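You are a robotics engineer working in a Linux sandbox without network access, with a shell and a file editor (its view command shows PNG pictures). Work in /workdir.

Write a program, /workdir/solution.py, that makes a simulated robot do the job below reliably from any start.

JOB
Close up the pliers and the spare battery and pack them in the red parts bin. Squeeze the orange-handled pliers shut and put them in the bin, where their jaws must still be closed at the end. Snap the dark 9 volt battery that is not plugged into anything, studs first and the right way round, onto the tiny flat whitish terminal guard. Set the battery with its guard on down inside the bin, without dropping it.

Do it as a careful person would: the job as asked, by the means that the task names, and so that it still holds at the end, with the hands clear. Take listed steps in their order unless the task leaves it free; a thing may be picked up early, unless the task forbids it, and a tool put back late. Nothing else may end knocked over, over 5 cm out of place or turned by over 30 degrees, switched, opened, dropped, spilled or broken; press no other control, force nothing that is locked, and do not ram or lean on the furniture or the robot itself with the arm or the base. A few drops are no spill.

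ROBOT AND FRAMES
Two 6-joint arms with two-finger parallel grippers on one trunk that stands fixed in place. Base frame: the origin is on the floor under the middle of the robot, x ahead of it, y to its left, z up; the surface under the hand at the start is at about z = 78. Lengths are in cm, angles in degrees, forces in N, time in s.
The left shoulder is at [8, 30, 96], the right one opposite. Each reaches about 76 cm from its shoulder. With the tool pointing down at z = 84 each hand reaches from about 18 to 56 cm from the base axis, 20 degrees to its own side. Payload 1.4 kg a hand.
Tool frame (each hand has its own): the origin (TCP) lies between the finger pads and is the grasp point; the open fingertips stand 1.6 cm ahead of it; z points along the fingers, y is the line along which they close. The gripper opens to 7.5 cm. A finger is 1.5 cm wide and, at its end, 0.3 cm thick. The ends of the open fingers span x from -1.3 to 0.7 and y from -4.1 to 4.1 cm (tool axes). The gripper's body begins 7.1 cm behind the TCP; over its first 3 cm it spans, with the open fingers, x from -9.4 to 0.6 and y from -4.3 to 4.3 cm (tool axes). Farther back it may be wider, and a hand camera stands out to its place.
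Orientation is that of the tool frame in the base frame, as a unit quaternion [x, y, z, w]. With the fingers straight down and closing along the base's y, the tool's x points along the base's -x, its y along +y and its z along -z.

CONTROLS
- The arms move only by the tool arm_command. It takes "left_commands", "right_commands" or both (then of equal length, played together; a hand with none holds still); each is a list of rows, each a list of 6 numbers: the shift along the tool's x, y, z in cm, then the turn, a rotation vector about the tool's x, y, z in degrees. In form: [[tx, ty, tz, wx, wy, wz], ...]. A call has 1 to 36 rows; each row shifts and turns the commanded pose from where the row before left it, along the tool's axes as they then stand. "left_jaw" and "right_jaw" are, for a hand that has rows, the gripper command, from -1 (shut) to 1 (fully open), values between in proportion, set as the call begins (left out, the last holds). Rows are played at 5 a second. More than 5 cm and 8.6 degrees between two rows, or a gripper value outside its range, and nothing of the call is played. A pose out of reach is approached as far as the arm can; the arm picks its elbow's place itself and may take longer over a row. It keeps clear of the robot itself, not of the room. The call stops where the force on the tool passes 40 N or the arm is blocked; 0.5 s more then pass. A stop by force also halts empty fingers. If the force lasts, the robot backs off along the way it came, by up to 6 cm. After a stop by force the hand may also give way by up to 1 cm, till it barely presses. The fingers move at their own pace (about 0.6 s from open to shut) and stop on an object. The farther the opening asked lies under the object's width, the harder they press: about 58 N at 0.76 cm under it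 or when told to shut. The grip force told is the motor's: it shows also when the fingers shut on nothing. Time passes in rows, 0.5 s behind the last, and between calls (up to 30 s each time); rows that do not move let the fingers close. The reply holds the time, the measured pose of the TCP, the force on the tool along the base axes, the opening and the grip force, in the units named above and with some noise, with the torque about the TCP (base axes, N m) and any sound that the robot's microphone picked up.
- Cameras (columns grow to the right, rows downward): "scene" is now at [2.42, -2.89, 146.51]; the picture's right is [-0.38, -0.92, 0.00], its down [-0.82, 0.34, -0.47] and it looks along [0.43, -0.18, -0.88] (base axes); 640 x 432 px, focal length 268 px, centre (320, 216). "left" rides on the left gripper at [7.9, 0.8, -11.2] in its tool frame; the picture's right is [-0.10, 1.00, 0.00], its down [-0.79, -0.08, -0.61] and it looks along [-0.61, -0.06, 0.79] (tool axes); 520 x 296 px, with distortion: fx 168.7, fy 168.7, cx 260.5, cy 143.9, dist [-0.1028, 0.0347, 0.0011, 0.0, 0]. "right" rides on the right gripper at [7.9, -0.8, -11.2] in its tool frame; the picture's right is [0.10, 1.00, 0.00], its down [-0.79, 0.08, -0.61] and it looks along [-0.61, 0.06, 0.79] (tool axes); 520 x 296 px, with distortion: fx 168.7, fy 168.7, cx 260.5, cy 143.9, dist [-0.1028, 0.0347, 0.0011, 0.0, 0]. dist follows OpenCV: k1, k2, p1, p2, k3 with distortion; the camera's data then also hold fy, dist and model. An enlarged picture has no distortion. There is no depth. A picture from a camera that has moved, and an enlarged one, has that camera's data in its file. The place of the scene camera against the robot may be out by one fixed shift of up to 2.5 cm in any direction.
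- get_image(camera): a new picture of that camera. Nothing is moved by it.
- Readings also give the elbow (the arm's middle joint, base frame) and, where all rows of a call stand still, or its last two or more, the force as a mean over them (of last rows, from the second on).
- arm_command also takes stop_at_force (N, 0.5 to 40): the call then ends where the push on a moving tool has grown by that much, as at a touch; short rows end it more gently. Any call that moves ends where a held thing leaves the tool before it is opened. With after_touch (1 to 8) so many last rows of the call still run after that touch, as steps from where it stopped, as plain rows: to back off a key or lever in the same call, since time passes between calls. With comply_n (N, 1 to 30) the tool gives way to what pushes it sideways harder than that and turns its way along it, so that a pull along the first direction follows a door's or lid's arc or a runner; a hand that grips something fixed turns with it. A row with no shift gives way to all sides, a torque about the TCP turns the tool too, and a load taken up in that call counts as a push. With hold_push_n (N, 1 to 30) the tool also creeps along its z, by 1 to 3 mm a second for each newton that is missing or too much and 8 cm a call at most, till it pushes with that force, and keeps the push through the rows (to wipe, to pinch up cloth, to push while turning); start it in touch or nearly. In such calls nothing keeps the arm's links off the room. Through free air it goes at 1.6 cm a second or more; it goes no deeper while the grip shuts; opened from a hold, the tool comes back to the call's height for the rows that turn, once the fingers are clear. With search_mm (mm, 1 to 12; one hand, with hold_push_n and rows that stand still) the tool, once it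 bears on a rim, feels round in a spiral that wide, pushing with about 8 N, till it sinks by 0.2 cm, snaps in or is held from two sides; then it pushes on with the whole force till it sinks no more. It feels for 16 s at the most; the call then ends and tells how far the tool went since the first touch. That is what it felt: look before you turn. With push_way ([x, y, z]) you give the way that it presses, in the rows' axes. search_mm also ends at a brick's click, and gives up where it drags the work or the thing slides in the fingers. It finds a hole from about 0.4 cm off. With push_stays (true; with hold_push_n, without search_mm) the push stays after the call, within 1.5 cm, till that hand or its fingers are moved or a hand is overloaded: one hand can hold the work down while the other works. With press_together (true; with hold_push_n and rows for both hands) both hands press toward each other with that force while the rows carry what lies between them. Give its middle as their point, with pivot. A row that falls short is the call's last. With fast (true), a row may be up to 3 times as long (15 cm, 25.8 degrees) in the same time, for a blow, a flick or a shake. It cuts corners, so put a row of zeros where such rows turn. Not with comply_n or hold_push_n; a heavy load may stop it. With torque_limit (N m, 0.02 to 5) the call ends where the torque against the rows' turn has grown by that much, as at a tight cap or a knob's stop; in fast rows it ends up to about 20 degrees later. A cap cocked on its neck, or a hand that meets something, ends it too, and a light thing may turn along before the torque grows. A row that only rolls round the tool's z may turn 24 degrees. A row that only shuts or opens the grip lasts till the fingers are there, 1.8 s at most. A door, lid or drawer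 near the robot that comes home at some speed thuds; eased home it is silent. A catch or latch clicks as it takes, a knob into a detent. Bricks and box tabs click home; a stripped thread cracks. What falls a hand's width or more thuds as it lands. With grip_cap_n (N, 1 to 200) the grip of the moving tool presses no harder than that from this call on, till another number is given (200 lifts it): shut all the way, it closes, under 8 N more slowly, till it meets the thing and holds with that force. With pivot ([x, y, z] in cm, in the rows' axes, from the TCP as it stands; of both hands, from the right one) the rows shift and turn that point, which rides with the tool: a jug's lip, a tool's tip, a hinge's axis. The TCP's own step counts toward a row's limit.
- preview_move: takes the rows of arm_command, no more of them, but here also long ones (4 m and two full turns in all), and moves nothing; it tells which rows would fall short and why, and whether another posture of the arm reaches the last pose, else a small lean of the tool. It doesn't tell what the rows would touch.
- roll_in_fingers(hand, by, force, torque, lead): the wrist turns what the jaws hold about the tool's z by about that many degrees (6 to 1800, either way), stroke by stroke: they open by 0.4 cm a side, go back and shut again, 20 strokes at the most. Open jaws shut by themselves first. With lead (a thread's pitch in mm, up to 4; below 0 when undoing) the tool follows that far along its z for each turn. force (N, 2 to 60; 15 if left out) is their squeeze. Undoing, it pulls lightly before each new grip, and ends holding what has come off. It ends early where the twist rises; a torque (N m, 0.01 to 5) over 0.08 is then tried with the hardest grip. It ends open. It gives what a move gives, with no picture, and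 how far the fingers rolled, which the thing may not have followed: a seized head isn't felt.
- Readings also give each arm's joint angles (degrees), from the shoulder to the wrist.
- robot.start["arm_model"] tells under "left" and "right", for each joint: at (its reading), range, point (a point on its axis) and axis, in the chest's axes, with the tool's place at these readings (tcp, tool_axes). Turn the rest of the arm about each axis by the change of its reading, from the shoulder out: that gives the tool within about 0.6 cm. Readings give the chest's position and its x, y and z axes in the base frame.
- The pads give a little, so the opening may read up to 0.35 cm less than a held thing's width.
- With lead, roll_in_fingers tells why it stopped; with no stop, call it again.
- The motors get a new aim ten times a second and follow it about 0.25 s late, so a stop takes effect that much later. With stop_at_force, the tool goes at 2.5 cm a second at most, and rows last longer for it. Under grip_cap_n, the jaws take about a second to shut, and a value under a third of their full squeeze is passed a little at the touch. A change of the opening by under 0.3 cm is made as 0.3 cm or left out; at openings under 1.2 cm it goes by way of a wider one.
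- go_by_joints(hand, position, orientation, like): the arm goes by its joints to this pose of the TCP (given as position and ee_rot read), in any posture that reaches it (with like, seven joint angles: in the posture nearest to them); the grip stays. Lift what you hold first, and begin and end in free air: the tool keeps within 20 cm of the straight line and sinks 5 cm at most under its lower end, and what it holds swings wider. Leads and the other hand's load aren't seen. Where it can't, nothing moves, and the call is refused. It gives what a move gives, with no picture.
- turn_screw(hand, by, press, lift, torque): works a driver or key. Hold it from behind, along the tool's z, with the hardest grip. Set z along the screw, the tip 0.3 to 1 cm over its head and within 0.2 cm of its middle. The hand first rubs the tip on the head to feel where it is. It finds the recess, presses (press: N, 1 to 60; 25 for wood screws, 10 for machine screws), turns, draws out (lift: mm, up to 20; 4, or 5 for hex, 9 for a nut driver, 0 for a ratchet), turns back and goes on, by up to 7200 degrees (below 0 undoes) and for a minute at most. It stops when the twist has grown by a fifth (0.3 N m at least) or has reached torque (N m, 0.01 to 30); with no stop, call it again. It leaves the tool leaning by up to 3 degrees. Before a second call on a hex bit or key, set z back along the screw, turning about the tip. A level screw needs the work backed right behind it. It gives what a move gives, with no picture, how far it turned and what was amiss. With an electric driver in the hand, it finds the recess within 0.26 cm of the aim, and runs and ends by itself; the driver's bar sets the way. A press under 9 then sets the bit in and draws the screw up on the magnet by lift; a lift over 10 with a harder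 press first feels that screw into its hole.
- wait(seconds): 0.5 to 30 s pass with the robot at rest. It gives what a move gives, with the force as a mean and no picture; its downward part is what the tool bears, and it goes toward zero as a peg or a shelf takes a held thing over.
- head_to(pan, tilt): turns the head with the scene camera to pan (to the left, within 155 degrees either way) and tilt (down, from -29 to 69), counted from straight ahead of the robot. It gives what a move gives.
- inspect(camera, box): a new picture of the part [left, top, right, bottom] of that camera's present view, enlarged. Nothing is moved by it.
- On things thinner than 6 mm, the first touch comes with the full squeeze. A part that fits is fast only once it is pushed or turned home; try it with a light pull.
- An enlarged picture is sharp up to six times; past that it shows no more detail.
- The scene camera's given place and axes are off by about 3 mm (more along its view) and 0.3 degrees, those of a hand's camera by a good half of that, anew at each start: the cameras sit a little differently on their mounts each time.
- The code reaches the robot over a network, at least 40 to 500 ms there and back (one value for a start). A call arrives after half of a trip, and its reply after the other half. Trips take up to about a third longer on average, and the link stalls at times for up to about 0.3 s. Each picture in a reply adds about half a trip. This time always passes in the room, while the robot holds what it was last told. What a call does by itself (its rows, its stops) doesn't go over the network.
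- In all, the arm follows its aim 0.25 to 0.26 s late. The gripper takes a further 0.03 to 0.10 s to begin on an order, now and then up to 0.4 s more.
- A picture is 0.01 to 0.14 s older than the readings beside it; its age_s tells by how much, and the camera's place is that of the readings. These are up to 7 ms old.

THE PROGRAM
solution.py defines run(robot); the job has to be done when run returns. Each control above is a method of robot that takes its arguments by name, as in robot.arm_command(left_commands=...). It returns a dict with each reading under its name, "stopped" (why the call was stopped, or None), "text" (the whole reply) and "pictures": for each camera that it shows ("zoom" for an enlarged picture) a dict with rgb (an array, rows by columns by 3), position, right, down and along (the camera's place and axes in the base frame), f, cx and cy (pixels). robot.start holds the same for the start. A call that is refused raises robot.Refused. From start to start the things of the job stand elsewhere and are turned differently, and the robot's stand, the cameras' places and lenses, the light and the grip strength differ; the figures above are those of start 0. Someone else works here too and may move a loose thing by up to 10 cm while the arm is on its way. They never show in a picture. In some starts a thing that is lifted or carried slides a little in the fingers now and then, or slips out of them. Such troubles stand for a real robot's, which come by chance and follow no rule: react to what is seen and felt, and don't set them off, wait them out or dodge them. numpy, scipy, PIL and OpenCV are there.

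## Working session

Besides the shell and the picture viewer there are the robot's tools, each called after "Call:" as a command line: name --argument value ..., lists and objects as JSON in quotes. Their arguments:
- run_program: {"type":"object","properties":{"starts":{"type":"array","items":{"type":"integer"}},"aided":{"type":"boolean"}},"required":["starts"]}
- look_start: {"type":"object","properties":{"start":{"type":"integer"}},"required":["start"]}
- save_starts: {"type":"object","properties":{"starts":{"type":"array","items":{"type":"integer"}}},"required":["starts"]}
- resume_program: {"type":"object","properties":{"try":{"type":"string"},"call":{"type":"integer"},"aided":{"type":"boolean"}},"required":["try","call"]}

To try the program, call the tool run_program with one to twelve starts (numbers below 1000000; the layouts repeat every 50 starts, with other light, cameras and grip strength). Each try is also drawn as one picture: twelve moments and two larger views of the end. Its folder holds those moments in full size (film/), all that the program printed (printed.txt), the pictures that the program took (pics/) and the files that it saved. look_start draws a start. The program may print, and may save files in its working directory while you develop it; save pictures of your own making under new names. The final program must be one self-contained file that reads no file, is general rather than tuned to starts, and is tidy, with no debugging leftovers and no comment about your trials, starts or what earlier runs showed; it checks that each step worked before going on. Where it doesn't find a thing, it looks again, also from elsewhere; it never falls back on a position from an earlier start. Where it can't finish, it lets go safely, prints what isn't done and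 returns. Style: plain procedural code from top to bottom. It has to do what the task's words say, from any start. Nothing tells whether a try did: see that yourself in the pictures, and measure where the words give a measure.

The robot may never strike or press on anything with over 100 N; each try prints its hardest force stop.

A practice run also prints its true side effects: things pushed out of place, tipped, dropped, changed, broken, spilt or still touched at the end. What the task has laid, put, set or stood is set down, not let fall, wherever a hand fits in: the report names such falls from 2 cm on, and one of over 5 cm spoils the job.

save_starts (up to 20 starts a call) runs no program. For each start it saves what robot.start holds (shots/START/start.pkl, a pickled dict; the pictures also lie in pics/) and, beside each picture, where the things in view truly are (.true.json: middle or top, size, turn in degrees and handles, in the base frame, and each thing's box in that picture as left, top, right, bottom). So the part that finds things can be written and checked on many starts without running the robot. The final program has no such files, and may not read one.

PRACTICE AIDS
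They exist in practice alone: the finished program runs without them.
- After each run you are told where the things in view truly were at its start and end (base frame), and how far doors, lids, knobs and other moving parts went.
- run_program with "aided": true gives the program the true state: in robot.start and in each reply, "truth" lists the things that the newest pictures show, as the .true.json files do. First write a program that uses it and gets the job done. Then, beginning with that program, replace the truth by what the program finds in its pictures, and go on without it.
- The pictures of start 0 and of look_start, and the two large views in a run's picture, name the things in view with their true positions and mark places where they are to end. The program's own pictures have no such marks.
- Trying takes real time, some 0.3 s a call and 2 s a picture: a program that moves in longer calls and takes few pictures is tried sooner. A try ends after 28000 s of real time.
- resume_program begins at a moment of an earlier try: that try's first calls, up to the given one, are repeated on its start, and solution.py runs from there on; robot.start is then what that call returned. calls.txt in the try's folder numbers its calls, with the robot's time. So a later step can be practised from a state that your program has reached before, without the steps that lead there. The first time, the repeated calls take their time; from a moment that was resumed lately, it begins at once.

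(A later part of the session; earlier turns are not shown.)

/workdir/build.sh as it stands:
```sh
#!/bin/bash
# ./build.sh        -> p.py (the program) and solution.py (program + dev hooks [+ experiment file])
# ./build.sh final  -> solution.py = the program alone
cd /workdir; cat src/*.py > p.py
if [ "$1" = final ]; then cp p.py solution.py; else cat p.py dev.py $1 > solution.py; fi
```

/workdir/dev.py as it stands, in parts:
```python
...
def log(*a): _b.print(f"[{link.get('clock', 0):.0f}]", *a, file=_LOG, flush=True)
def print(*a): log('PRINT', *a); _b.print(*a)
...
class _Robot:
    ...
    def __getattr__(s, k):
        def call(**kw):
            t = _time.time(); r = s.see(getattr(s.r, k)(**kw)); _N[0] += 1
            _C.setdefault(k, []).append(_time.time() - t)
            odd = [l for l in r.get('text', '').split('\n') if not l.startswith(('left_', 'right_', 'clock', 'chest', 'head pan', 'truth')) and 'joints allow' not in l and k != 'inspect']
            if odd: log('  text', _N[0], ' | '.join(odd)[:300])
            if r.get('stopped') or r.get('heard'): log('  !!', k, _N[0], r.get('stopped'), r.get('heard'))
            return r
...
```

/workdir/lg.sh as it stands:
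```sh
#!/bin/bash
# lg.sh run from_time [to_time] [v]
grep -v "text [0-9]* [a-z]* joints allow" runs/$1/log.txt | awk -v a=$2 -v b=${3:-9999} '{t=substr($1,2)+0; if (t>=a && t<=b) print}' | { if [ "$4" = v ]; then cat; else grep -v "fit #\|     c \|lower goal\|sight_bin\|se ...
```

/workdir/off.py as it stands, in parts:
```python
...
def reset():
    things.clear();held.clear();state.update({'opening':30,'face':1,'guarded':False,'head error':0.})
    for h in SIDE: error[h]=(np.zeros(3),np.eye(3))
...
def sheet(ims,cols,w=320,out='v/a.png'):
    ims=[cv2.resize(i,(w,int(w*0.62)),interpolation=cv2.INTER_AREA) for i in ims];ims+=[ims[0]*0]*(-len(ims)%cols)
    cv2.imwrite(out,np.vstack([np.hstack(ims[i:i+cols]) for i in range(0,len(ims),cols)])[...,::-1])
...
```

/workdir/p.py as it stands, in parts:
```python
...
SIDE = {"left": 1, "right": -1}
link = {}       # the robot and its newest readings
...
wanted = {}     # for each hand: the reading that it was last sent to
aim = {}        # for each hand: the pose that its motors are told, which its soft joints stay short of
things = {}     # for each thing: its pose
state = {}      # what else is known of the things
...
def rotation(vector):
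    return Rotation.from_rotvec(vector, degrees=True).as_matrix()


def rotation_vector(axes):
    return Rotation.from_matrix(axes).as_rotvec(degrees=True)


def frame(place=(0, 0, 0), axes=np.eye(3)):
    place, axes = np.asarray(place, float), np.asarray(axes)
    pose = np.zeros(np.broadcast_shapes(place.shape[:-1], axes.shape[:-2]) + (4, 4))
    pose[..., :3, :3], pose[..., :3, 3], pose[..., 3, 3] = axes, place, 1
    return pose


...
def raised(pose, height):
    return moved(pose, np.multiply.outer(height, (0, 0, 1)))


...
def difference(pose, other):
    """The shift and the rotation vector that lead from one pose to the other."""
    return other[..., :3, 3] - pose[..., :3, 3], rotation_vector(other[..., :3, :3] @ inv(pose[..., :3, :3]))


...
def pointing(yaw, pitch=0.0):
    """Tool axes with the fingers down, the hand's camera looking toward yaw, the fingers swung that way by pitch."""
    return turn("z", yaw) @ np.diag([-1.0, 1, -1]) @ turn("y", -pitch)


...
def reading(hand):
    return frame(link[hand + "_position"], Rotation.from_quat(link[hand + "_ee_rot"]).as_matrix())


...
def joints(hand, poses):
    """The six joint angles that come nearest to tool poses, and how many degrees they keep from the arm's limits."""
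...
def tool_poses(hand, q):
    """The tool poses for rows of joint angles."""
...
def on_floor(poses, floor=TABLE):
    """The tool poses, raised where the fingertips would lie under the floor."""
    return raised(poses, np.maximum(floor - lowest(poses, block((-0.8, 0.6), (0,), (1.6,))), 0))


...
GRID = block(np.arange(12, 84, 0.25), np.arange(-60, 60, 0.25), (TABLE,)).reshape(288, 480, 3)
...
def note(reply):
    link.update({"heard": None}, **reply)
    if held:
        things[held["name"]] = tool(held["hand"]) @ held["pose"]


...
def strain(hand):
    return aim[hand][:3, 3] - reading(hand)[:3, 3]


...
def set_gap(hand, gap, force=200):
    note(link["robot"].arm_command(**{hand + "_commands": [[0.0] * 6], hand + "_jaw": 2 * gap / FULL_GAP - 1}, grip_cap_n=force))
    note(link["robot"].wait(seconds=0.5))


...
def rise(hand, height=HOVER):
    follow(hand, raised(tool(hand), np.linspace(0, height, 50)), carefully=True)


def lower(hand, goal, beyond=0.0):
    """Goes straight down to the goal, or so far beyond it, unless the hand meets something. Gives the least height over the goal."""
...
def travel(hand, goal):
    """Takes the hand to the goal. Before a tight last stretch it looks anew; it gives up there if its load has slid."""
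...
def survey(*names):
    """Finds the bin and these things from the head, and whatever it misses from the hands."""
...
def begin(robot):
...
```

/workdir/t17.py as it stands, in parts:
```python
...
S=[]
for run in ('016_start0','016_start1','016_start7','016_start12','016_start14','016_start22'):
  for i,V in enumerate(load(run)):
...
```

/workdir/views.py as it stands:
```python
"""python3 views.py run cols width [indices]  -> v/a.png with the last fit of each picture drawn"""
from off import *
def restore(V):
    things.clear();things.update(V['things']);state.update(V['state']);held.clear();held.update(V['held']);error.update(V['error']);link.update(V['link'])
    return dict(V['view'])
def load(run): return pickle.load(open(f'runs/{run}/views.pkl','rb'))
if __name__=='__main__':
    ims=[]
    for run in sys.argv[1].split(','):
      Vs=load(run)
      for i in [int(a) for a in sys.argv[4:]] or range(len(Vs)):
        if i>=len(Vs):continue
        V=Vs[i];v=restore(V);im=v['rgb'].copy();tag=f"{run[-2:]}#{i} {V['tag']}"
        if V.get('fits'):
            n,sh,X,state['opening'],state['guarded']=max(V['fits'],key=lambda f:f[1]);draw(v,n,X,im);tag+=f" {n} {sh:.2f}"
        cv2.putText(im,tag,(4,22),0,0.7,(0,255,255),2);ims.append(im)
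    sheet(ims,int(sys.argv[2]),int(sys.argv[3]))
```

```bash
cd /workdir; cat > x3.py <<'E'
def experiment(robot):
    begin(robot)
    survey('pliers','battery','guard')
    data=[]
    h='left' if things['guard'][1,3]>0 else 'right'
    set_gap(h,0)
    places=GRID[::4,::4][state['free'][::4,::4]>6]
    def rec(tag):
        data.append(dict(tag=tag,aim=aim[h].copy(),read=reading(h),q=link[h+'_joint angles'],F=link[h+'_contact_force'],M=link[h+'_moment'],mean=link.get(h+'_mean force'),hand=h))
        log(tag,reading(h)[:3,3],strain(h),link[h+'_contact_force'],link[h+'_moment'])
    def step(shift,rot=(0,0,0)):
        new=frame(aim[h][:3,3]+shift,rotation(rot)@aim[h][:3,:3]);d=inv(aim[h])@new
        note(robot.arm_command(**{h+'_commands':[[*d[:3,3],*rotation_vector(d[:3,:3])],[0]*6,[0]*6]}));aim[h]=new
        if link['stopped']:aim[h]=reading(h)
    for k,(want,yaw,pitch) in enumerate([((32,18*SIDE[h]),-40*SIDE[h],10),((50,32*SIDE[h]),60*SIDE[h],25)]):
        P=places[norm(places[:,:2]-want,axis=1).argmin()]
        X=on_floor(frame(P,pointing(yaw,pitch)))
        travel(h,raised(X,3));lower(h,X,beyond=1.5);rec(f'p{k}')
        for i in range(14):
            step((0,0,-0.8));rec(f'p{k}')
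            if link['stopped'] or link[h+'_contact_force'][2]>34:break
        if not link['stopped']:
            step((0,0,1))
            for s,r in [((1,0,0),(0,0,0)),((0,1,0),(0,0,0)),((0,0,0),(4,0,0)),((0,0,0),(0,4,0)),((0,0,0),(0,0,5))]:
                step(np.array(s),np.array(r));rec(f'p{k}');step(-2*np.array(s),-2*np.array(r)*0.85);rec(f'p{k}');step(np.array(s),np.array(r)*0.7)
            while strain(h)[2]<-0.5: step((0,0,1.2));rec(f'p{k}')
        wanted[h]=reading(h);rise(h,6)
    _pickle.dump((data,robot.start['arm_model']),open('data.pkl','wb'))
E
./build.sh x3.py
```

```text
(no output)
```

Call:
run_program --starts '[0,7]' --aided true

```text
start 0: the program ran to its end; ended at 123 s after 102 calls; force stops 1, the hardest at 40 N; side effects: none; picture: runs/017_start0/film.png
truly, at the start (base frame, cm): pliers handle middle [27.3, -20.6, 78.9], turned to 30.0 degrees (shut 0.0, open 30.0); orange combination pliers middle [32.5, -18.9, 78.9], turned -66.0 degrees; battery terminal guard middle [35.0, 15.4, 78.3], turned 137.0 degrees; spare 9 volt battery middle [48.0, 20.0, 80.3], turned -90.0 degrees; short red wire middle [54.5, -26.6, 78.2], turned -116.0 degrees; cream surface socket middle [64.9, 30.8, 80.0], turned -84.0 degrees; red parts bin middle [50.0, -7.0, 84.2], turned 0.0 degrees; light blue cable middle [67.6, -35.9, 78.8]; white cable middle [70.4, -40.0, 79.2]; clear-handled screwdriver middle [68.4, -5.5, 78.8], turned 17.0 degrees; white switch third rocker middle [65.0, 4.2, 80.4], turned to 7.0 degrees (shut -7.0, open 7.0); tall blue housing middle [56.5, 63.5, 81.2], turned -104.0 degrees; white switch second rocker middle [66.9, 4.1, 80.4], turned to 7.0 degrees (shut -7.0, open 7.0); white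 triple switch middle [66.9, 4.1, 79.2], turned -93.0 degrees; dark blue cable middle [75.2, -41.0, 78.3]; white switch first rocker middle [68.9, 4.0, 80.4], turned to -7.0 degrees (shut -7.0, open 7.0)
truly, at the end (base frame, cm): pliers handle middle [27.3, -20.6, 78.9], turned to 30.0 degrees (shut 0.0, open 30.0); orange combination pliers middle [32.5, -18.9, 78.9], turned -66.0 degrees; battery terminal guard middle [30.8, 10.6, 78.3], turned 137.0 degrees; spare 9 volt battery middle [48.0, 20.0, 80.3], turned -90.0 degrees; cream surface socket middle [64.9, 30.8, 80.0], turned -84.0 degrees; white switch third rocker middle [65.0, 4.2, 80.4], turned to 7.0 degrees (shut -7.0, open 7.0); white triple socket middle [81.3, 34.8, 80.0], turned -97.0 degrees; white switch second rocker middle [66.9, 4.1, 80.4], turned to 7.0 degrees (shut -7.0, open 7.0); white triple switch middle [66.9, 4.1, 79.2], turned -93.0 degrees; white switch first rocker middle [68.9, 4.0, 80.4], turned to -7.0 degrees (shut -7.0, open 7.0); tall blue housing middle [56.5, 63.5, 81.2], turned -104.0 degrees; red parts bin middle [50.0, -7.0, 84.2], turned 0.0 degrees; light blue cable middle [67.6, -35.9, 78.8]; white back plate middle [78.2, 56.8, 78.4], turned -108.0 degrees; dark brown socket middle [89.0, 28.9, 80.7], turned -93.0 degrees; black socket frame middle [87.9, 20.1, 81.8], turned -96.0 degrees
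truly, parts that move: pliers handle turns from 0 (shut) to 30 (open) degrees: 30 at the start, 30 to 30 on the way, 30 at the end; white switch third rocker turns from -7 (shut) to 7 (open) degrees: 7 at the start, 7 to 7 on the way, 7 at the end; white switch second rocker turns from -7 (shut) to 7 (open) degrees: 7 at the start, 7 to 7 on the way, 7 at the end; white switch first rocker turns from -7 (shut) to 7 (open) degrees: -7 at the start, -7 to -7 on the way, -7 at the end

start 7: the program ran to its end; ended at 76 s after 73 calls; force stops 2, the hardest at 41 N; side effects: none; picture: runs/017_start7/film.png
truly, at the start (base frame, cm): pliers handle middle [33.9, -15.1, 78.9], turned to 30.0 degrees (shut 0.0, open 30.0); orange combination pliers middle [39.0, -17.2, 78.9], turned -106.0 degrees; battery terminal guard middle [44.0, 10.8, 78.3], turned -63.0 degrees; spare 9 volt battery middle [53.0, 20.0, 80.3], turned -90.0 degrees; short red wire middle [59.5, -26.6, 78.2], turned -116.0 degrees; red parts bin middle [55.0, -7.0, 84.2], turned 0.0 degrees; cream surface socket middle [69.9, 30.8, 80.0], turned -84.0 degrees; light blue cable middle [72.6, -35.9, 78.8]; white cable middle [75.4, -40.0, 79.2]; clear-handled screwdriver middle [73.4, -5.5, 78.8], turned 17.0 degrees; tall blue housing middle [61.5, 63.5, 81.2], turned -104.0 degrees; white triple switch middle [71.9, 4.1, 79.2], turned -93.0 degrees; dark blue cable middle [80.2, -41.0, 78.3]; white switch first rocker middle [73.9, 4.0, 80.4], turned to -7.0 degrees (shut -7.0, open 7.0)
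truly, at the end (base frame, cm): pliers handle middle [33.9, -15.1, 78.9], turned to 30.0 degrees (shut 0.0, open 30.0); orange combination pliers middle [39.0, -17.2, 78.9], turned -106.0 degrees; battery terminal guard middle [44.0, 10.8, 78.3], turned -63.0 degrees; spare 9 volt battery middle [53.0, 20.0, 80.3], turned -90.0 degrees; cream surface socket middle [69.9, 30.8, 80.0], turned -84.0 degrees; tall blue housing middle [61.5, 63.5, 81.2], turned -104.0 degrees; white triple switch middle [71.9, 4.1, 79.2], turned -93.0 degrees; white triple socket middle [86.3, 34.8, 80.0], turned -97.0 degrees; white switch first rocker middle [73.9, 4.0, 80.4], turned to -7.0 degrees (shut -7.0, open 7.0); red parts bin middle [55.0, -7.0, 84.2], turned 0.0 degrees; white back plate middle [83.2, 56.8, 78.4], turned -108.0 degrees; light blue cable middle [72.6, -35.9, 78.8]; single-stripped blue lead middle [76.2, -3.0, 78.2], turned 179.0 degrees; dark brown socket middle [94.0, 28.9, 80.7], turned -93.0 degrees; clear-handled screwdriver middle [73.4, -5.5, 78.8], turned 17.0 degrees; white cable middle [75.4, -40.0, 79.2]
truly, parts that move: pliers handle turns from 0 (shut) to 30 (open) degrees: 30 at the start, 30 to 30 on the way, 30 at the end; white switch first rocker turns from -7 (shut) to 7 (open) degrees: -7 at the start, -7 to -7 on the way, -7 at the end
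```

```bash
cd /workdir; W=170 ./lg.sh 017_start0 10 | grep -v "truth\|find" | head -90; W=170 ./lg.sh 017_start7 10 | grep -v "truth\|find" | head -50
```

```text
[19] route -> left to [32. 18. 82.68] q [-25. 14. 123. 32. -5. 12.] least 2.66 top 98 call 16
[38] lower -> left height -0.85 off [-0.15 0.06 -0.8 ] [0.18 0.47 0.22] F [-3.3, 1.3, 7.3]
[38] p0 [32.9 16.9 79.58] [ 0.66 -0.31 -0.77] [-3.3, 1.3, 7.3] [0.08, 0.05, 0.01]
[39] p0 [32.91 16.9 79.53] [ 0.65 -0.31 -1.52] [-5.4, 2.2, 14.4] [0.05, 0.0, 0.01]
[40] p0 [32.9 16.89 79.47] [ 0.66 -0.3 -2.26] [-6.8, 2.9, 21.9] [0.08, -0.02, 0.0]
[42] p0 [32.88 16.88 79.39] [ 0.68 -0.29 -2.98] [-8.4, 4.3, 28.5] [0.17, -0.03, 0.01]
[43] p0 [32.77 16.94 79.1 ] [ 0.79 -0.35 -3.49] [-6.9, 3.4, 32.6] [0.19, -0.04, -0.04]
[43] text 38 stops so far: 1, the hardest at 40 N | stopped in row 2 (left hand): the force on the tool passed its limit at 40 N (the readings are from after the stop); t
[43] !! arm_command 38 stopped in row 2 (left hand): the force on the tool passed its limit at 40 N (the readings are from after the stop); the commanded pose is now the 
[44] p0 [31.84 17.32 79.58] [0. 0. 0.] [-1.1, 0.6, 5.9] [0.1, 0.09, -0.03]
[44] text 39 stops so far: 1, the hardest at 40 N
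[45] text 40 stops so far: 1, the hardest at 40 N
[46] text 41 stops so far: 1, the hardest at 40 N
[48] text 42 stops so far: 1, the hardest at 40 N
[49] text 43 stops so far: 1, the hardest at 40 N
[50] text 44 stops so far: 1, the hardest at 40 N
[51] route -> left to [50. 32. 82.7] q [ -1. 39. 86. 44. 19. -62.] least 3.50 top 85 call 44
[51] text 45 stops so far: 1, the hardest at 40 N
[53] text 46 stops so far: 1, the hardest at 40 N
[55] text 47 stops so far: 1, the hardest at 40 N
[57] text 48 stops so far: 1, the hardest at 40 N
[58] text 49 stops so far: 1, the hardest at 40 N
[59] text 50 stops so far: 1, the hardest at 40 N
[60] text 51 stops so far: 1, the hardest at 40 N
[61] text 52 stops so far: 1, the hardest at 40 N
[62] text 53 stops so far: 1, the hardest at 40 N
[63] text 54 stops so far: 1, the hardest at 40 N
[64] text 55 stops so far: 1, the hardest at 40 N
[65] text 56 stops so far: 1, the hardest at 40 N
[66] text 57 stops so far: 1, the hardest at 40 N
[67] text 58 stops so far: 1, the hardest at 40 N
[68] text 59 stops so far: 1, the hardest at 40 N
[68] text 60 stops so far: 1, the hardest at 40 N
[69] text 61 stops so far: 1, the hardest at 40 N
[70] text 62 stops so far: 1, the hardest at 40 N
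[71] text 63 stops so far: 1, the hardest at 40 N
[72] lower -> left height -0.94 off [ 0.04 0.01 -0.85] [ 0.12 -0.05 0.05] F [-1.7, 0.7, 2.5]
[72] p1 [51.09 30.85 79.55] [-1.3 0.19 -0.89] [-1.7, 0.7, 2.5] [0.03, -0.03, 0.0]
[72] text 64 stops so far: 1, the hardest at 40 N
[74] p1 [51.05 30.88 79.47] [-1.26 0.16 -1.61] [-3.1, 0.1, 6.1] [-0.06, 0.03, -0.01]
[74] text 65 stops so far: 1, the hardest at 40 N
[75] p1 [51.05 30.93 79.42] [-1.26 0.11 -2.36] [-1.2, 0.2, 10.1] [0.01, 0.09, 0.03]
[75] text 66 stops so far: 1, the hardest at 40 N
[76] p1 [51.06 30.88 79.37] [-1.27 0.16 -3.11] [-5.7, -0.5, 13.4] [-0.04, 0.04, 0.05]
[76] text 67 stops so far: 1, the hardest at 40 N
[78] p1 [51.06 30.92 79.32] [-1.27 0.12 -3.86] [-5.9, 0.0, 17.4] [-0.05, 0.11, 0.07]
[78] text 68 stops so far: 1, the hardest at 40 N
[79] p1 [51.08 30.95 79.27] [-1.29 0.09 -4.61] [-10.4, -1.0, 20.5] [-0.01, -0.02, 0.07]
[79] text 69 stops so far: 1, the hardest at 40 N
[80] p1 [51.05 30.98 79.21] [-1.26 0.06 -5.35] [-13.0, -1.2, 23.4] [0.04, 0.02, 0.12]
[80] text 70 stops so far: 1, the hardest at 40 N
[82] p1 [51.1 30.97 79.13] [-1.31 0.07 -6.07] [-11.8, -1.7, 26.9] [0.08, -0.02, 0.09]
[82] text 71 stops so far: 1, the hardest at 40 N
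[83] p1 [51.01 30.97 78.89] [-1.22 0.07 -6.63] [-12.8, -0.7, 29.5] [0.08, -0.03, 0.11]
[83] text 72 stops so far: 1, the hardest at 40 N
[84] p1 [50.95 30.97 78.62] [-1.16 0.07 -7.16] [-14.1, -2.3, 30.8] [0.09, 0.01, 0.11]
[84] text 73 stops so far: 1, the hardest at 40 N
[86] p1 [50.97 30.96 78.59] [-1.18 0.08 -7.93] [-15.2, -2.9, 34.9] [0.06, -0.02, 0.06]
[86] text 74 stops so far: 1, the hardest at 40 N
[87] text 75 stops so far: 1, the hardest at 40 N
[88] p1 [51.08 30.94 78.7 ] [-0.29 0.1 -7.04] [-13.0, -3.3, 31.9] [0.08, 0.0, 0.11]
[88] text 76 stops so far: 1, the hardest at 40 N
[90] p1 [50.93 30.93 78.73] [-2.14 0.11 -7.07] [-7.9, -1.8, 31.8] [0.11, 0.2, -0.03]
[90] text 77 stops so far: 1, the hardest at 40 N
[91] text 78 stops so far: 1, the hardest at 40 N
[92] p1 [51. 31.07 78.69] [-1.21 0.97 -7.03] [-9.7, -5.1, 32.1] [0.26, 0.09, 0.12]
[92] text 79 stops so far: 1, the hardest at 40 N
[94] p1 [50.96 30.81 78.69] [-1.17 -0.77 -7.03] [-12.4, 0.2, 30.1] [0.11, 0.0, -0.03]
[94] text 80 stops so far: 1, the hardest at 40 N
[95] text 81 stops so far: 1, the hardest at 40 N
[96] p1 [51.04 30.84 78.78] [-1.25 0.2 -7.12] [-10.4, -3.9, 30.4] [0.11, 0.2, 0.04]
[96] text 82 stops so far: 1, the hardest at 40 N
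[98] p1 [51.01 30.99 78.73] [-1.22 0.05 -7.07] [-9.7, -3.8, 31.9] [0.31, 0.16, 0.05]
[98] text 83 stops so far: 1, the hardest at 40 N
[99] text 84 stops so far: 1, the hardest at 40 N
[100] p1 [51.17 30.95 78.96] [-1.38 0.09 -7.3 ] [-9.8, -2.6, 30.8] [0.18, 0.05, 0.01]
[100] text 85 stops so far: 1, the hardest at 40 N
[102] p1 [50.92 30.95 78.63] [-1.13 0.09 -6.97] [-9.4, -3.1, 32.3] [0.15, 0.22, 0.04]
[102] text 86 stops so far: 1, the hardest at 40 N
[103] text 87 stops so far: 1, the hardest at 40 N
[104] p1 [51.02 30.93 78.77] [-1.23 0.11 -7.11] [-12.1, -2.4, 30.8] [0.15, 0.04, -0.05]
[104] text 88 stops so far: 1, the hardest at 40 N
[106] p1 [51.05 30.93 78.76] [-1.26 0.11 -7.1 ] [-7.4, -2.9, 31.9] [0.15, 0.24, 0.07]
[106] text 89 stops so far: 1, the hardest at 40 N
[107] text 90 stops so far: 1, the hardest at 40 N
[108] p1 [51.17 30.92 79.1 ] [-1.38 0.12 -6.24] [-7.8, -2.5, 27.3] [0.14, 0.05, -0.1]
[108] text 91 stops so far: 1, the hardest at 40 N
[110] p1 [51.13 30.92 79.19] [-1.34 0.12 -5.13] [-3.3, -2.2, 22.7] [0.23, 0.16, -0.08]
[110] text 92 stops so far: 1, the hardest at 40 N
[111] p1 [51.1 30.93 79.27] [-1.31 0.11 -4.01] [-2.9, -2.0, 17.7] [0.24, 0.01, -0.07]
[17] route -> left to [32. 18. 82.68] q [-23. 15. 123. 32. -4. 16.] least 3.50 top 99 call 16
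[30] lower -> left height -0.37 off [-0.04 -0. -0.33] [-0. 0.2 -0.17] F [-1.2, -0.9, 5.8]
[30] p0 [33.56 18.72 79.64] [ 0.12 0.13 -0.7 ] [-1.2, -0.9, 5.8] [0.09, -0.03, 0.0]
[31] p0 [33.57 18.71 79.58] [ 0.11 0.14 -1.44] [-2.3, 0.6, 11.8] [0.01, 0.05, 0.01]
[32] p0 [33.56 18.69 79.53] [ 0.12 0.16 -2.19] [-4.7, 0.9, 18.3] [0.04, 0.09, -0.06]
[34] p0 [33.57 18.67 79.49] [ 0.11 0.18 -2.95] [-6.6, 2.5, 25.6] [0.07, 0.05, -0.1]
[35] p0 [33.43 18.74 79.17] [ 0.25 0.11 -3.43] [-7.2, 2.2, 30.1] [0.08, 0.0, -0.09]
[35] text 35 stops so far: 1, the hardest at 41 N | stopped in row 3 (left hand): the force on the tool passed its limit at 41 N (the readings are from after the stop); t
[35] !! arm_command 35 stopped in row 3 (left hand): the force on the tool passed its limit at 41 N (the readings are from after the stop); the commanded pose is now the 
[36] p0 [32.68 19.05 79.6 ] [0. 0. 0.] [-1.3, -0.2, 5.3] [-0.02, 0.11, 0.01]
[36] text 36 stops so far: 1, the hardest at 41 N
[37] text 37 stops so far: 1, the hardest at 41 N
[38] text 38 stops so far: 1, the hardest at 41 N
[39] text 39 stops so far: 1, the hardest at 41 N
[40] text 40 stops so far: 1, the hardest at 41 N
[41] text 41 stops so far: 1, the hardest at 41 N
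[42] route -> left to [50. 32. 82.7] q [ 1. 39. 86. 41. 20. -58.] least 3.50 top 85 call 41
[42] text 42 stops so far: 1, the hardest at 41 N
[44] text 43 stops so far: 1, the hardest at 41 N
[46] text 44 stops so far: 1, the hardest at 41 N
[48] text 45 stops so far: 1, the hardest at 41 N
[49] text 46 stops so far: 1, the hardest at 41 N
[50] text 47 stops so far: 1, the hardest at 41 N
[50] text 48 stops so far: 1, the hardest at 41 N
[51] text 49 stops so far: 1, the hardest at 41 N
[52] text 50 stops so far: 1, the hardest at 41 N
[53] text 51 stops so far: 1, the hardest at 41 N
[54] text 52 stops so far: 1, the hardest at 41 N
[54] text 53 stops so far: 1, the hardest at 41 N
[55] text 54 stops so far: 1, the hardest at 41 N
[56] text 55 stops so far: 1, the hardest at 41 N
[57] text 56 stops so far: 1, the hardest at 41 N
[58] text 57 stops so far: 1, the hardest at 41 N
[59] lower -> left height -0.44 off [ 0.02 -0. -0.4 ] [ 0.09 -0.25 0.06] F [-0.4, 1.0, 2.4]
[59] p1 [51.62 32.72 79.6 ] [-1.17 0.33 -0.81] [-0.4, 1.0, 2.4] [-0.04, 0.08, -0.07]
[59] text 58 stops so far: 1, the hardest at 41 N
[60] p1 [51.62 32.72 79.54] [-1.17 0.33 -1.55] [-4.3, 0.0, 5.7] [-0.07, 0.04, -0.07]
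[60] text 59 stops so far: 1, the hardest at 41 N
[61] p1 [51.61 32.68 79.5 ] [-1.16 0.37 -2.31] [-4.4, 0.1, 9.2] [-0.08, 0.06, 0.0]
[61] text 60 stops so far: 1, the hardest at 41 N
[62] p1 [51.61 32.7 79.45] [-1.16 0.35 -3.06] [-5.7, -0.6, 12.8] [-0.06, 0.04, 0.04]
[62] text 61 stops so far: 1, the hardest at 41 N
[63] p1 [51.63 32.75 79.39] [-1.18 0.3 -3.8 ] [-9.9, 0.0, 16.6] [-0.09, 0.0, 0.06]
[63] text 62 stops so far: 1, the hardest at 41 N
[65] p1 [51.62 32.77 79.33] [-1.17 0.28 -4.54] [-9.3, -0.3, 18.8] [-0.07, 0.04, 0.1]
[65] text 63 stops so far: 1, the hardest at 41 N
[66] p1 [51.63 32.78 79.28] [-1.18 0.27 -5.29] [-12.3, -1.8, 23.1] [-0.07, -0.02, 0.07]
[66] text 64 stops so far: 1, the hardest at 41 N
[67] p1 [51.65 32.74 79.21] [-1.2 0.31 -6.02] [-11.5, -2.7, 26.3] [0.05, 0.03, 0.06]
[67] text 65 stops so far: 1, the hardest at 41 N
```

```bash
cd /workdir; sed -i "s/and 'joints allow' not in l and/and 'joints allow' not in l and 'stops so far' not in l and/" dev.py; cat > t18.py <<'E'
from off import *
np.set_printoptions(precision=2)
reset()
for run in ('017_start0','017_start7'):
    D,_=pickle.load(open(f'runs/{run}/data.pkl','rb'))
    for tag in ('p0','p1'):
        A=[];B=[]
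        for d in D:
            if d['tag']!=tag or np.allclose(d['aim'],d['read']):continue
            h=d['hand'];q=joints(h,d['read'])[0];qa=joints(h,d['aim'])[0]
            P0=tool_poses(h,q)[0];P=tool_poses(h,q+np.eye(6)*0.01)
            s,r=difference(P0,P)
            J=np.c_[s/100,np.radians(r)]/np.radians(0.01)
            tau=J@np.r_[d['F'],d['M']]
            A.append((q-qa)[0]);B.append(tau)
        A=np.array(A);B=np.array(B)
        out=[]
        for j in range(6):
            k,c=np.polyfit(A[:,j],B[:,j],1);out.append(f"{k*57.3:.1f}±{np.std(B[:,j]-k*A[:,j]-c):.2f}({np.ptp(A[:,j]):.1f})")
        print(run,tag,len(A),out)
E
python3 t18.py
```

```text
017_start0 p0 5 ['-48.4±0.05(0.1)', '81.3±0.21(4.3)', '78.6±0.16(2.2)', '9.0±0.23(7.5)', '41.9±0.05(0.1)', '-12.6±0.02(0.1)']
017_start0 p1 28 ['68.7±0.21(1.9)', '76.5±0.82(9.5)', '43.7±0.74(4.8)', '11.8±0.64(14.9)', '7.7±0.16(4.0)', '8.4±0.11(3.3)']
017_start7 p0 5 ['-14.6±0.11(0.1)', '68.8±0.10(4.6)', '50.0±0.14(1.7)', '15.1±0.11(6.9)', '-71.7±0.06(0.0)', '1.0±0.02(0.1)']
017_start7 p1 10 ['90.9±0.19(0.7)', '78.7±0.16(7.6)', '57.0±0.34(2.5)', '12.2±0.22(10.8)', '9.3±0.08(1.7)', '9.2±0.05(1.3)']
```

```bash
cd /workdir; cat > t18.py <<'E'
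from off import *
np.set_printoptions(precision=2)
reset()
K=np.array([80,80,80,10,10,10.])
for run in ('017_start0','017_start7'):
    D,_=pickle.load(open(f'runs/{run}/data.pkl','rb'))
    for tag in ('p0','p1'):
        first=None
        for d in D:
            if d['tag']!=tag or np.allclose(d['aim'],d['read']):continue
            h=d['hand'];q=joints(h,d['read'])[0];qa=joints(h,d['aim'])[0]
            P0=tool_poses(h,q)[0];P=tool_poses(h,q+np.eye(6)*0.01)
            s,r=difference(P0,P)
            J=np.c_[s/100,np.radians(r)]/np.radians(0.01)
            W=np.linalg.solve(J,K*np.radians(q-qa)[0])
            tau=J@np.r_[d['F'],d['M']]
            print(run[-1],tag,(q-qa)[0],'tau',tau,'pred',W[:3].round(1),'F',d['F'],d['mean'])
E
python3 t18.py | head -50 | cut -c1-200
```

```text
0 p0 [ 0.04 -1.44 -0.28  3.15  0.07 -0.52] tau [-0.07 -1.38  0.15  0.92 -0.02 -0.06] pred [-3.3  1.5  8.2] F [-3.3, 1.3, 7.3] [0.34, -0.19, -0.31]
0 p0 [ 0.04 -2.58 -0.9   5.04  0.04 -0.41] tau [-0.11 -3.04 -0.31  1.4  -0.08 -0.1 ] pred [-3.6  1.9 15.1] F [-5.4, 2.2, 14.4] [-4.64, 2.16, 14.86]
0 p0 [-0.04 -3.78 -1.44  6.89  0.16 -0.47] tau [-0.11 -4.88 -1.08  1.77 -0.07 -0.11] pred [-4.8  2.1 21.9] F [-6.8, 2.9, 21.9] [-6.04, 2.89, 21.16]
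0 p0 [-0.08 -5.18 -1.61  8.34  0.18 -0.51] tau [ 0.06 -6.34 -1.44  2.27  0.08 -0.11] pred [-8.9  3.8 28.7] F [-8.4, 4.3, 28.5] [-8.44, 3.66, 28.75]
0 p0 [-0.07 -5.71 -2.44 10.64  0.19 -0.5 ] tau [-0.03 -7.71 -2.76  1.96  0.05 -0.06] pred [-5.2  2.3 33.7] F [-6.9, 3.4, 32.6] [-7.96, 3.81, 32.86]
0 p1 [-0.07 -0.9  -0.37 -1.83 -0.32 -0.3 ] tau [ 0.33 -0.82 -0.04  0.31  0.19  0.07] pred [-2.   0.1  2. ] F [-1.7, 0.7, 2.5] [-7.96, 3.81, 32.86]
0 p1 [-0.03 -1.79 -0.64 -0.69 -0.33 -0.26] tau [ 0.06 -2.08 -0.39  0.6   0.07  0.12] pred [-3.4  0.1  5.3] F [-3.1, 0.1, 6.1] [-4.31, -0.07, 7.1]
0 p1 [ 0.04 -2.66 -1.01  0.51 -0.36 -0.03] tau [ 0.13 -4.06 -2.03  0.08  0.23  0.04] pred [-3.9  0.3  8.8] F [-1.2, 0.2, 10.1] [-1.74, -0.74, 11.25]
0 p1 [-0.06 -3.61 -1.22  1.58 -0.29  0.  ] tau [-0.12 -4.78 -1.29  1.01  0.13  0.15] pred [-6.1 -0.  12.1] F [-5.7, -0.5, 13.4] [-5.62, 0.15, 13.84]
0 p1 [-0.1  -4.51 -1.53  2.8  -0.05  0.14] tau [ 0.12 -6.39 -2.15  1.01  0.3   0.17] pred [-7.1 -0.3 15.6] F [-5.9, 0.0, 17.4] [-6.18, -0.25, 17.07]
0 p1 [-0.24 -5.3  -2.03  4.23  0.42  0.23] tau [-0.28 -7.11 -1.43  1.89  0.26  0.29] pred [-5.9 -1.1 19.2] F [-10.4, -1.0, 20.5] [-10.43, -0.58, 20.1]
0 p1 [-0.41 -6.29 -2.13  5.31  0.93  0.57] tau [-0.29 -7.86 -1.17  2.47  0.38  0.37] pred [-9.2 -1.4 22.5] F [-13.0, -1.2, 23.4] [-11.75, -0.93, 24.03]
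0 p1 [-0.57 -6.76 -3.16  7.27  1.27  1.05] tau [-0.56 -9.62 -2.5   2.1   0.43  0.34] pred [-1.5 -2.8 26.3] F [-11.8, -1.7, 26.9] [-12.6, -1.31, 27.25]
0 p1 [-0.64 -7.48 -3.36  8.54  1.41  1.25] tau [ -0.08 -10.51  -2.7    2.32   0.67   0.39] pred [-2.4 -3.  29.1] F [-12.8, -0.7, 29.5] [-12.67, -1.92, 30.1]
0 p1 [-0.83 -7.96 -3.87 10.11  1.9   1.36] tau [ -0.79 -10.76  -2.44   2.7    0.48   0.44] pred [ 0.7 -4.2 31.9] F [-14.1, -2.3, 30.8] [-14.44, -1.62, 31.91]
0 p1 [-0.88 -8.8  -4.37 11.65  1.92  1.96] tau [ -1.1  -12.36  -3.06   2.89   0.45   0.51] pred [ 1.9 -4.5 35.5] F [-15.2, -2.9, 34.9] [-15.65, -2.57, 35.56]
0 p1 [-0.9  -7.78 -3.63 11.36  1.85  1.97] tau [ -1.25 -11.49  -3.08   2.64   0.32   0.4 ] pred [ 0.3 -4.2 31. ] F [-13.0, -3.3, 31.9] [-13.09, -2.02, 30.95]
0 p1 [-1.01 -7.47 -4.69  8.64  2.24  1.97] tau [ -0.76 -12.07  -4.86   1.14   0.62   0.38] pred [ 9.  -5.4 31.6] F [-7.9, -1.8, 31.8] [-7.35, -2.4, 31.19]
0 p1 [-1.88 -7.8  -3.87  9.89  1.55  1.3 ] tau [ -2.07 -12.04  -4.34   1.63   0.18   0.25] pred [ 1.2 -7.5 31.4] F [-9.7, -5.1, 32.1] [-9.81, -5.4, 31.87]
0 p1 [-0.42 -7.9  -3.32  8.93  3.6   2.65] tau [  0.16 -10.75  -2.87   2.3    1.03   0.57] pred [-4.4 -1.8 30.4] F [-12.4, 0.2, 30.1] [-12.45, -0.22, 30.51]
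0 p1 [-1.31 -7.84 -3.64  9.35  2.83  2.06] tau [ -1.63 -11.08  -3.56   1.95   0.62   0.46] pred [-1.3 -5.6 30.8] F [-10.4, -3.9, 30.4] [-10.4, -3.5, 30.44]
0 p1 [-1.44 -7.57 -4.3  10.11  3.4   2.14] tau [ -1.56 -11.88  -4.2    1.76   0.35   0.37] pred [ 6.3 -6.3 31.5] F [-9.7, -3.8, 31.9] [-9.44, -3.52, 31.64]
0 p1 [-1.03 -8.   -3.45  8.53  2.25  2.4 ] tau [ -1.07 -11.57  -3.88   2.09   0.53   0.45] pred [-3.9 -3.5 29.4] F [-9.8, -2.6, 30.8] [-10.78, -2.52, 29.62]
0 p1 [-1.01 -7.64 -4.42 10.72  2.18  2.45] tau [ -1.26 -12.    -4.44   1.42   0.47   0.36] pred [ 6.8 -5.3 32.8] F [-9.4, -3.1, 32.3] [-9.19, -2.76, 33.07]
0 p1 [-1.12 -7.74 -3.9   9.42  2.42  2.97] tau [ -1.02 -11.11  -3.14   2.35   0.56   0.55] pred [ 1.7 -4.5 30.7] F [-12.1, -2.4, 30.8] [-11.89, -2.12, 30.44]
0 p1 [-1.18 -7.74 -4.11 10.04  2.67  1.45] tau [ -1.17 -12.21  -5.     1.18   0.52   0.3 ] pred [ 3.6 -5.7 31.8] F [-7.4, -2.9, 31.9] [-7.73, -3.76, 31.42]
0 p1 [-1.16 -6.71 -3.55  7.49  2.47  2.65] tau [ -1.16 -10.41  -3.97   1.19   0.43   0.4 ] pred [ 2.2 -4.6 26.8] F [-7.8, -2.5, 27.3] [-9.1, -2.08, 27.16]
0 p1 [-1.17 -5.32 -3.16  5.75  2.6   1.95] tau [-1.04 -9.06 -4.34  0.34  0.45  0.27] pred [ 4.5 -4.8 21.8] F [-3.3, -2.2, 22.7] [-3.29, -2.4, 22.47]
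0 p1 [-0.96 -3.99 -2.7   3.9   2.06  1.92] tau [-0.94 -7.13 -3.39  0.22  0.34  0.19] pred [ 6.1 -3.9 16.7] F [-2.9, -2.0, 17.7] [-3.75, -2.35, 17.52]
0 p1 [-0.82 -2.6  -2.32  2.2   1.78  0.97] tau [-0.56 -5.57 -3.07 -0.13  0.29  0.14] pred [ 8.7 -3.7 11.6] F [-0.5, -1.1, 13.4] [0.51, -1.66, 12.18]
0 p1 [-0.77 -1.36 -1.65  0.34  1.74  0.32] tau [-0.66 -3.52 -2.8  -0.81  0.1   0.01] pred [ 7.9 -3.4  6.4] F [3.0, -1.2, 7.3] [3.2, -1.17, 6.85]
0 p1 [-0.6  -0.26 -0.77 -1.77  1.29  0.11] tau [-0.36 -2.24 -2.39 -1.07  0.09 -0.09] pred [ 4.5 -2.2  1. ] F [4.2, -0.6, 3.7] [5.03, -0.57, 2.46]
0 p1 [-0.31  0.73  0.11 -3.22  0.17 -0.03] tau [-0.38 -0.52 -1.35 -0.99 -0.02 -0.13] pred [ 1.  -0.6 -3.7] F [3.9, -0.7, -0.4] [5.64, -0.65, -1.93]
7 p0 [-0.07 -1.2  -0.37  1.61 -0.49  0.2 ] tau [-0.38 -1.48 -0.78  0.18 -0.11 -0.05] pred [-2.3  0.8  6.4] F [-1.2, -0.9, 5.8] [2.92, 1.55, 1.31]
7 p0 [-0.07 -2.41 -0.88  3.31 -0.48  0.09] tau [-0.08 -2.84 -1.22  0.6  -0.05 -0.06] pred [-3.6  1.4 13.1] F [-2.3, 0.6, 11.8] [-2.35, 0.71, 12.07]
7 p0 [-0.12 -3.7  -1.31  5.03 -0.48  0.15] tau [-0.34 -4.22 -1.43  1.21 -0.15 -0.06] pred [-5.9  2.1 20.1] F [-4.7, 0.9, 18.3] [-4.28, 1.44, 18.65]
7 p0 [-0.15 -4.93 -1.85  6.92 -0.48  0.13] tau [-0.16 -5.88 -1.84  1.76  0.02 -0.01] pred [-7.1  2.6 27.1] F [-6.6, 2.5, 25.6] [-6.08, 2.21, 25.42]
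7 p0 [-0.1  -5.81 -2.06  8.47 -0.51  0.07] tau [-0.3  -7.03 -2.41  1.87 -0.03 -0.05] pred [-8.6  3.4 32.1] F [-7.2, 2.2, 30.1] [-7.28, 2.35, 31.04]
7 p1 [-0.27 -0.64 -0.62 -1.33 -0.44 -0.08] tau [ 0.4  -0.9  -0.4   0.09  0.17  0.12] pred [ 1.7 -0.8  2. ] F [-0.4, 1.0, 2.4] [-9.18, 3.36, 39.89]
7 p1 [-0.27 -1.47 -1.05 -0.08 -0.44 -0.08] tau [ 0.05 -1.74  0.11  0.88  0.07  0.22] pred [ 2.  -1.   5.5] F [-4.3, 0.0, 5.7] [-3.56, -0.12, 6.42]
7 p1 [-0.33 -2.37 -1.4   1.16 -0.43 -0.03] tau [ 0.16 -3.23 -0.73  0.8   0.18  0.17] pred [ 1.3 -1.4  9. ] F [-4.4, 0.1, 9.2] [-4.36, -0.29, 9.8]
7 p1 [-0.3  -3.27 -1.72  2.37 -0.44 -0.  ] tau [-0.08 -4.6  -1.2   0.97  0.18  0.16] pred [ 0.3 -1.5 12.5] F [-5.7, -0.6, 12.8] [-5.26, -0.35, 13.28]
7 p1 [-0.34 -4.13 -2.07  3.6  -0.18 -0.01] tau [ 0.33 -5.6  -0.71  1.81  0.38  0.29] pred [-0.1 -1.8 15.9] F [-9.9, 0.0, 16.6] [-9.5, -1.0, 16.49]
7 p1 [-0.55 -5.   -2.37  4.86  0.47  0.04] tau [ 0.22 -6.61 -1.44  1.64  0.44  0.25] pred [-1.1 -2.7 19.3] F [-9.3, -0.3, 18.8] [-10.13, -1.6, 19.84]
7 p1 [-0.6  -6.   -2.48  5.87  0.58  0.45] tau [-0.41 -8.04 -1.51  2.15  0.32  0.34] pred [-4.4 -2.7 22.6] F [-12.3, -1.8, 23.1] [-12.16, -1.6, 22.98]
7 p1 [-0.92 -6.74 -2.99  7.3   1.24  0.91] tau [-0.86 -9.52 -2.55  1.92  0.41  0.35] pred [-2.8 -4.  26. ] F [-11.5, -2.7, 26.3] [-12.49, -2.85, 26.44]
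7 p1 [-0.92 -7.62 -3.05  8.39  1.26  1.04] tau [ -0.79 -10.34  -2.34   2.44   0.41   0.34] pred [-5.8 -4.  29. ] F [-14.1, -2.9, 29.2] [-13.94, -2.89, 29.87]
7 p1 [-0.93 -8.26 -3.13  9.48  1.28  1.21] tau [ -0.79 -11.23  -2.63   2.58   0.53   0.41] pred [-7.5 -4.  31.4] F [-14.7, -2.9, 31.7] [-13.93, -3.27, 32.06]
```

```bash
cd /workdir; ./build.sh; cat > t19.py <<'E'
from views import *
ims=[]
for run in ('016_start0','016_start1','016_start7','016_start12','016_start14','016_start22'):
    Vs=load(run);idx=[i for i,V in enumerate(Vs) if V.get('fits') and V['fits'][0][0]=='battery' and V['held'].get('name')=='battery' and not V['state']['guarded']]
    print(run,idx)
    for i in (idx[:1]+idx[-1:]):
        v=restore(Vs[i]);im=v['rgb'].copy();cv2.putText(im,f"{run[4:]}#{i}",(4,22),0,0.7,(0,255,255),2);ims.append(im)
sheet(ims,3,520)
E
python3 t19.py
```

```text
016_start0 [31, 32, 34, 38, 40]
016_start1 [32, 33, 35, 39, 41]
016_start7 [27, 28, 30, 34, 36]
016_start12 [45, 46]
016_start14 []
016_start22 [28, 29, 31, 32]
```

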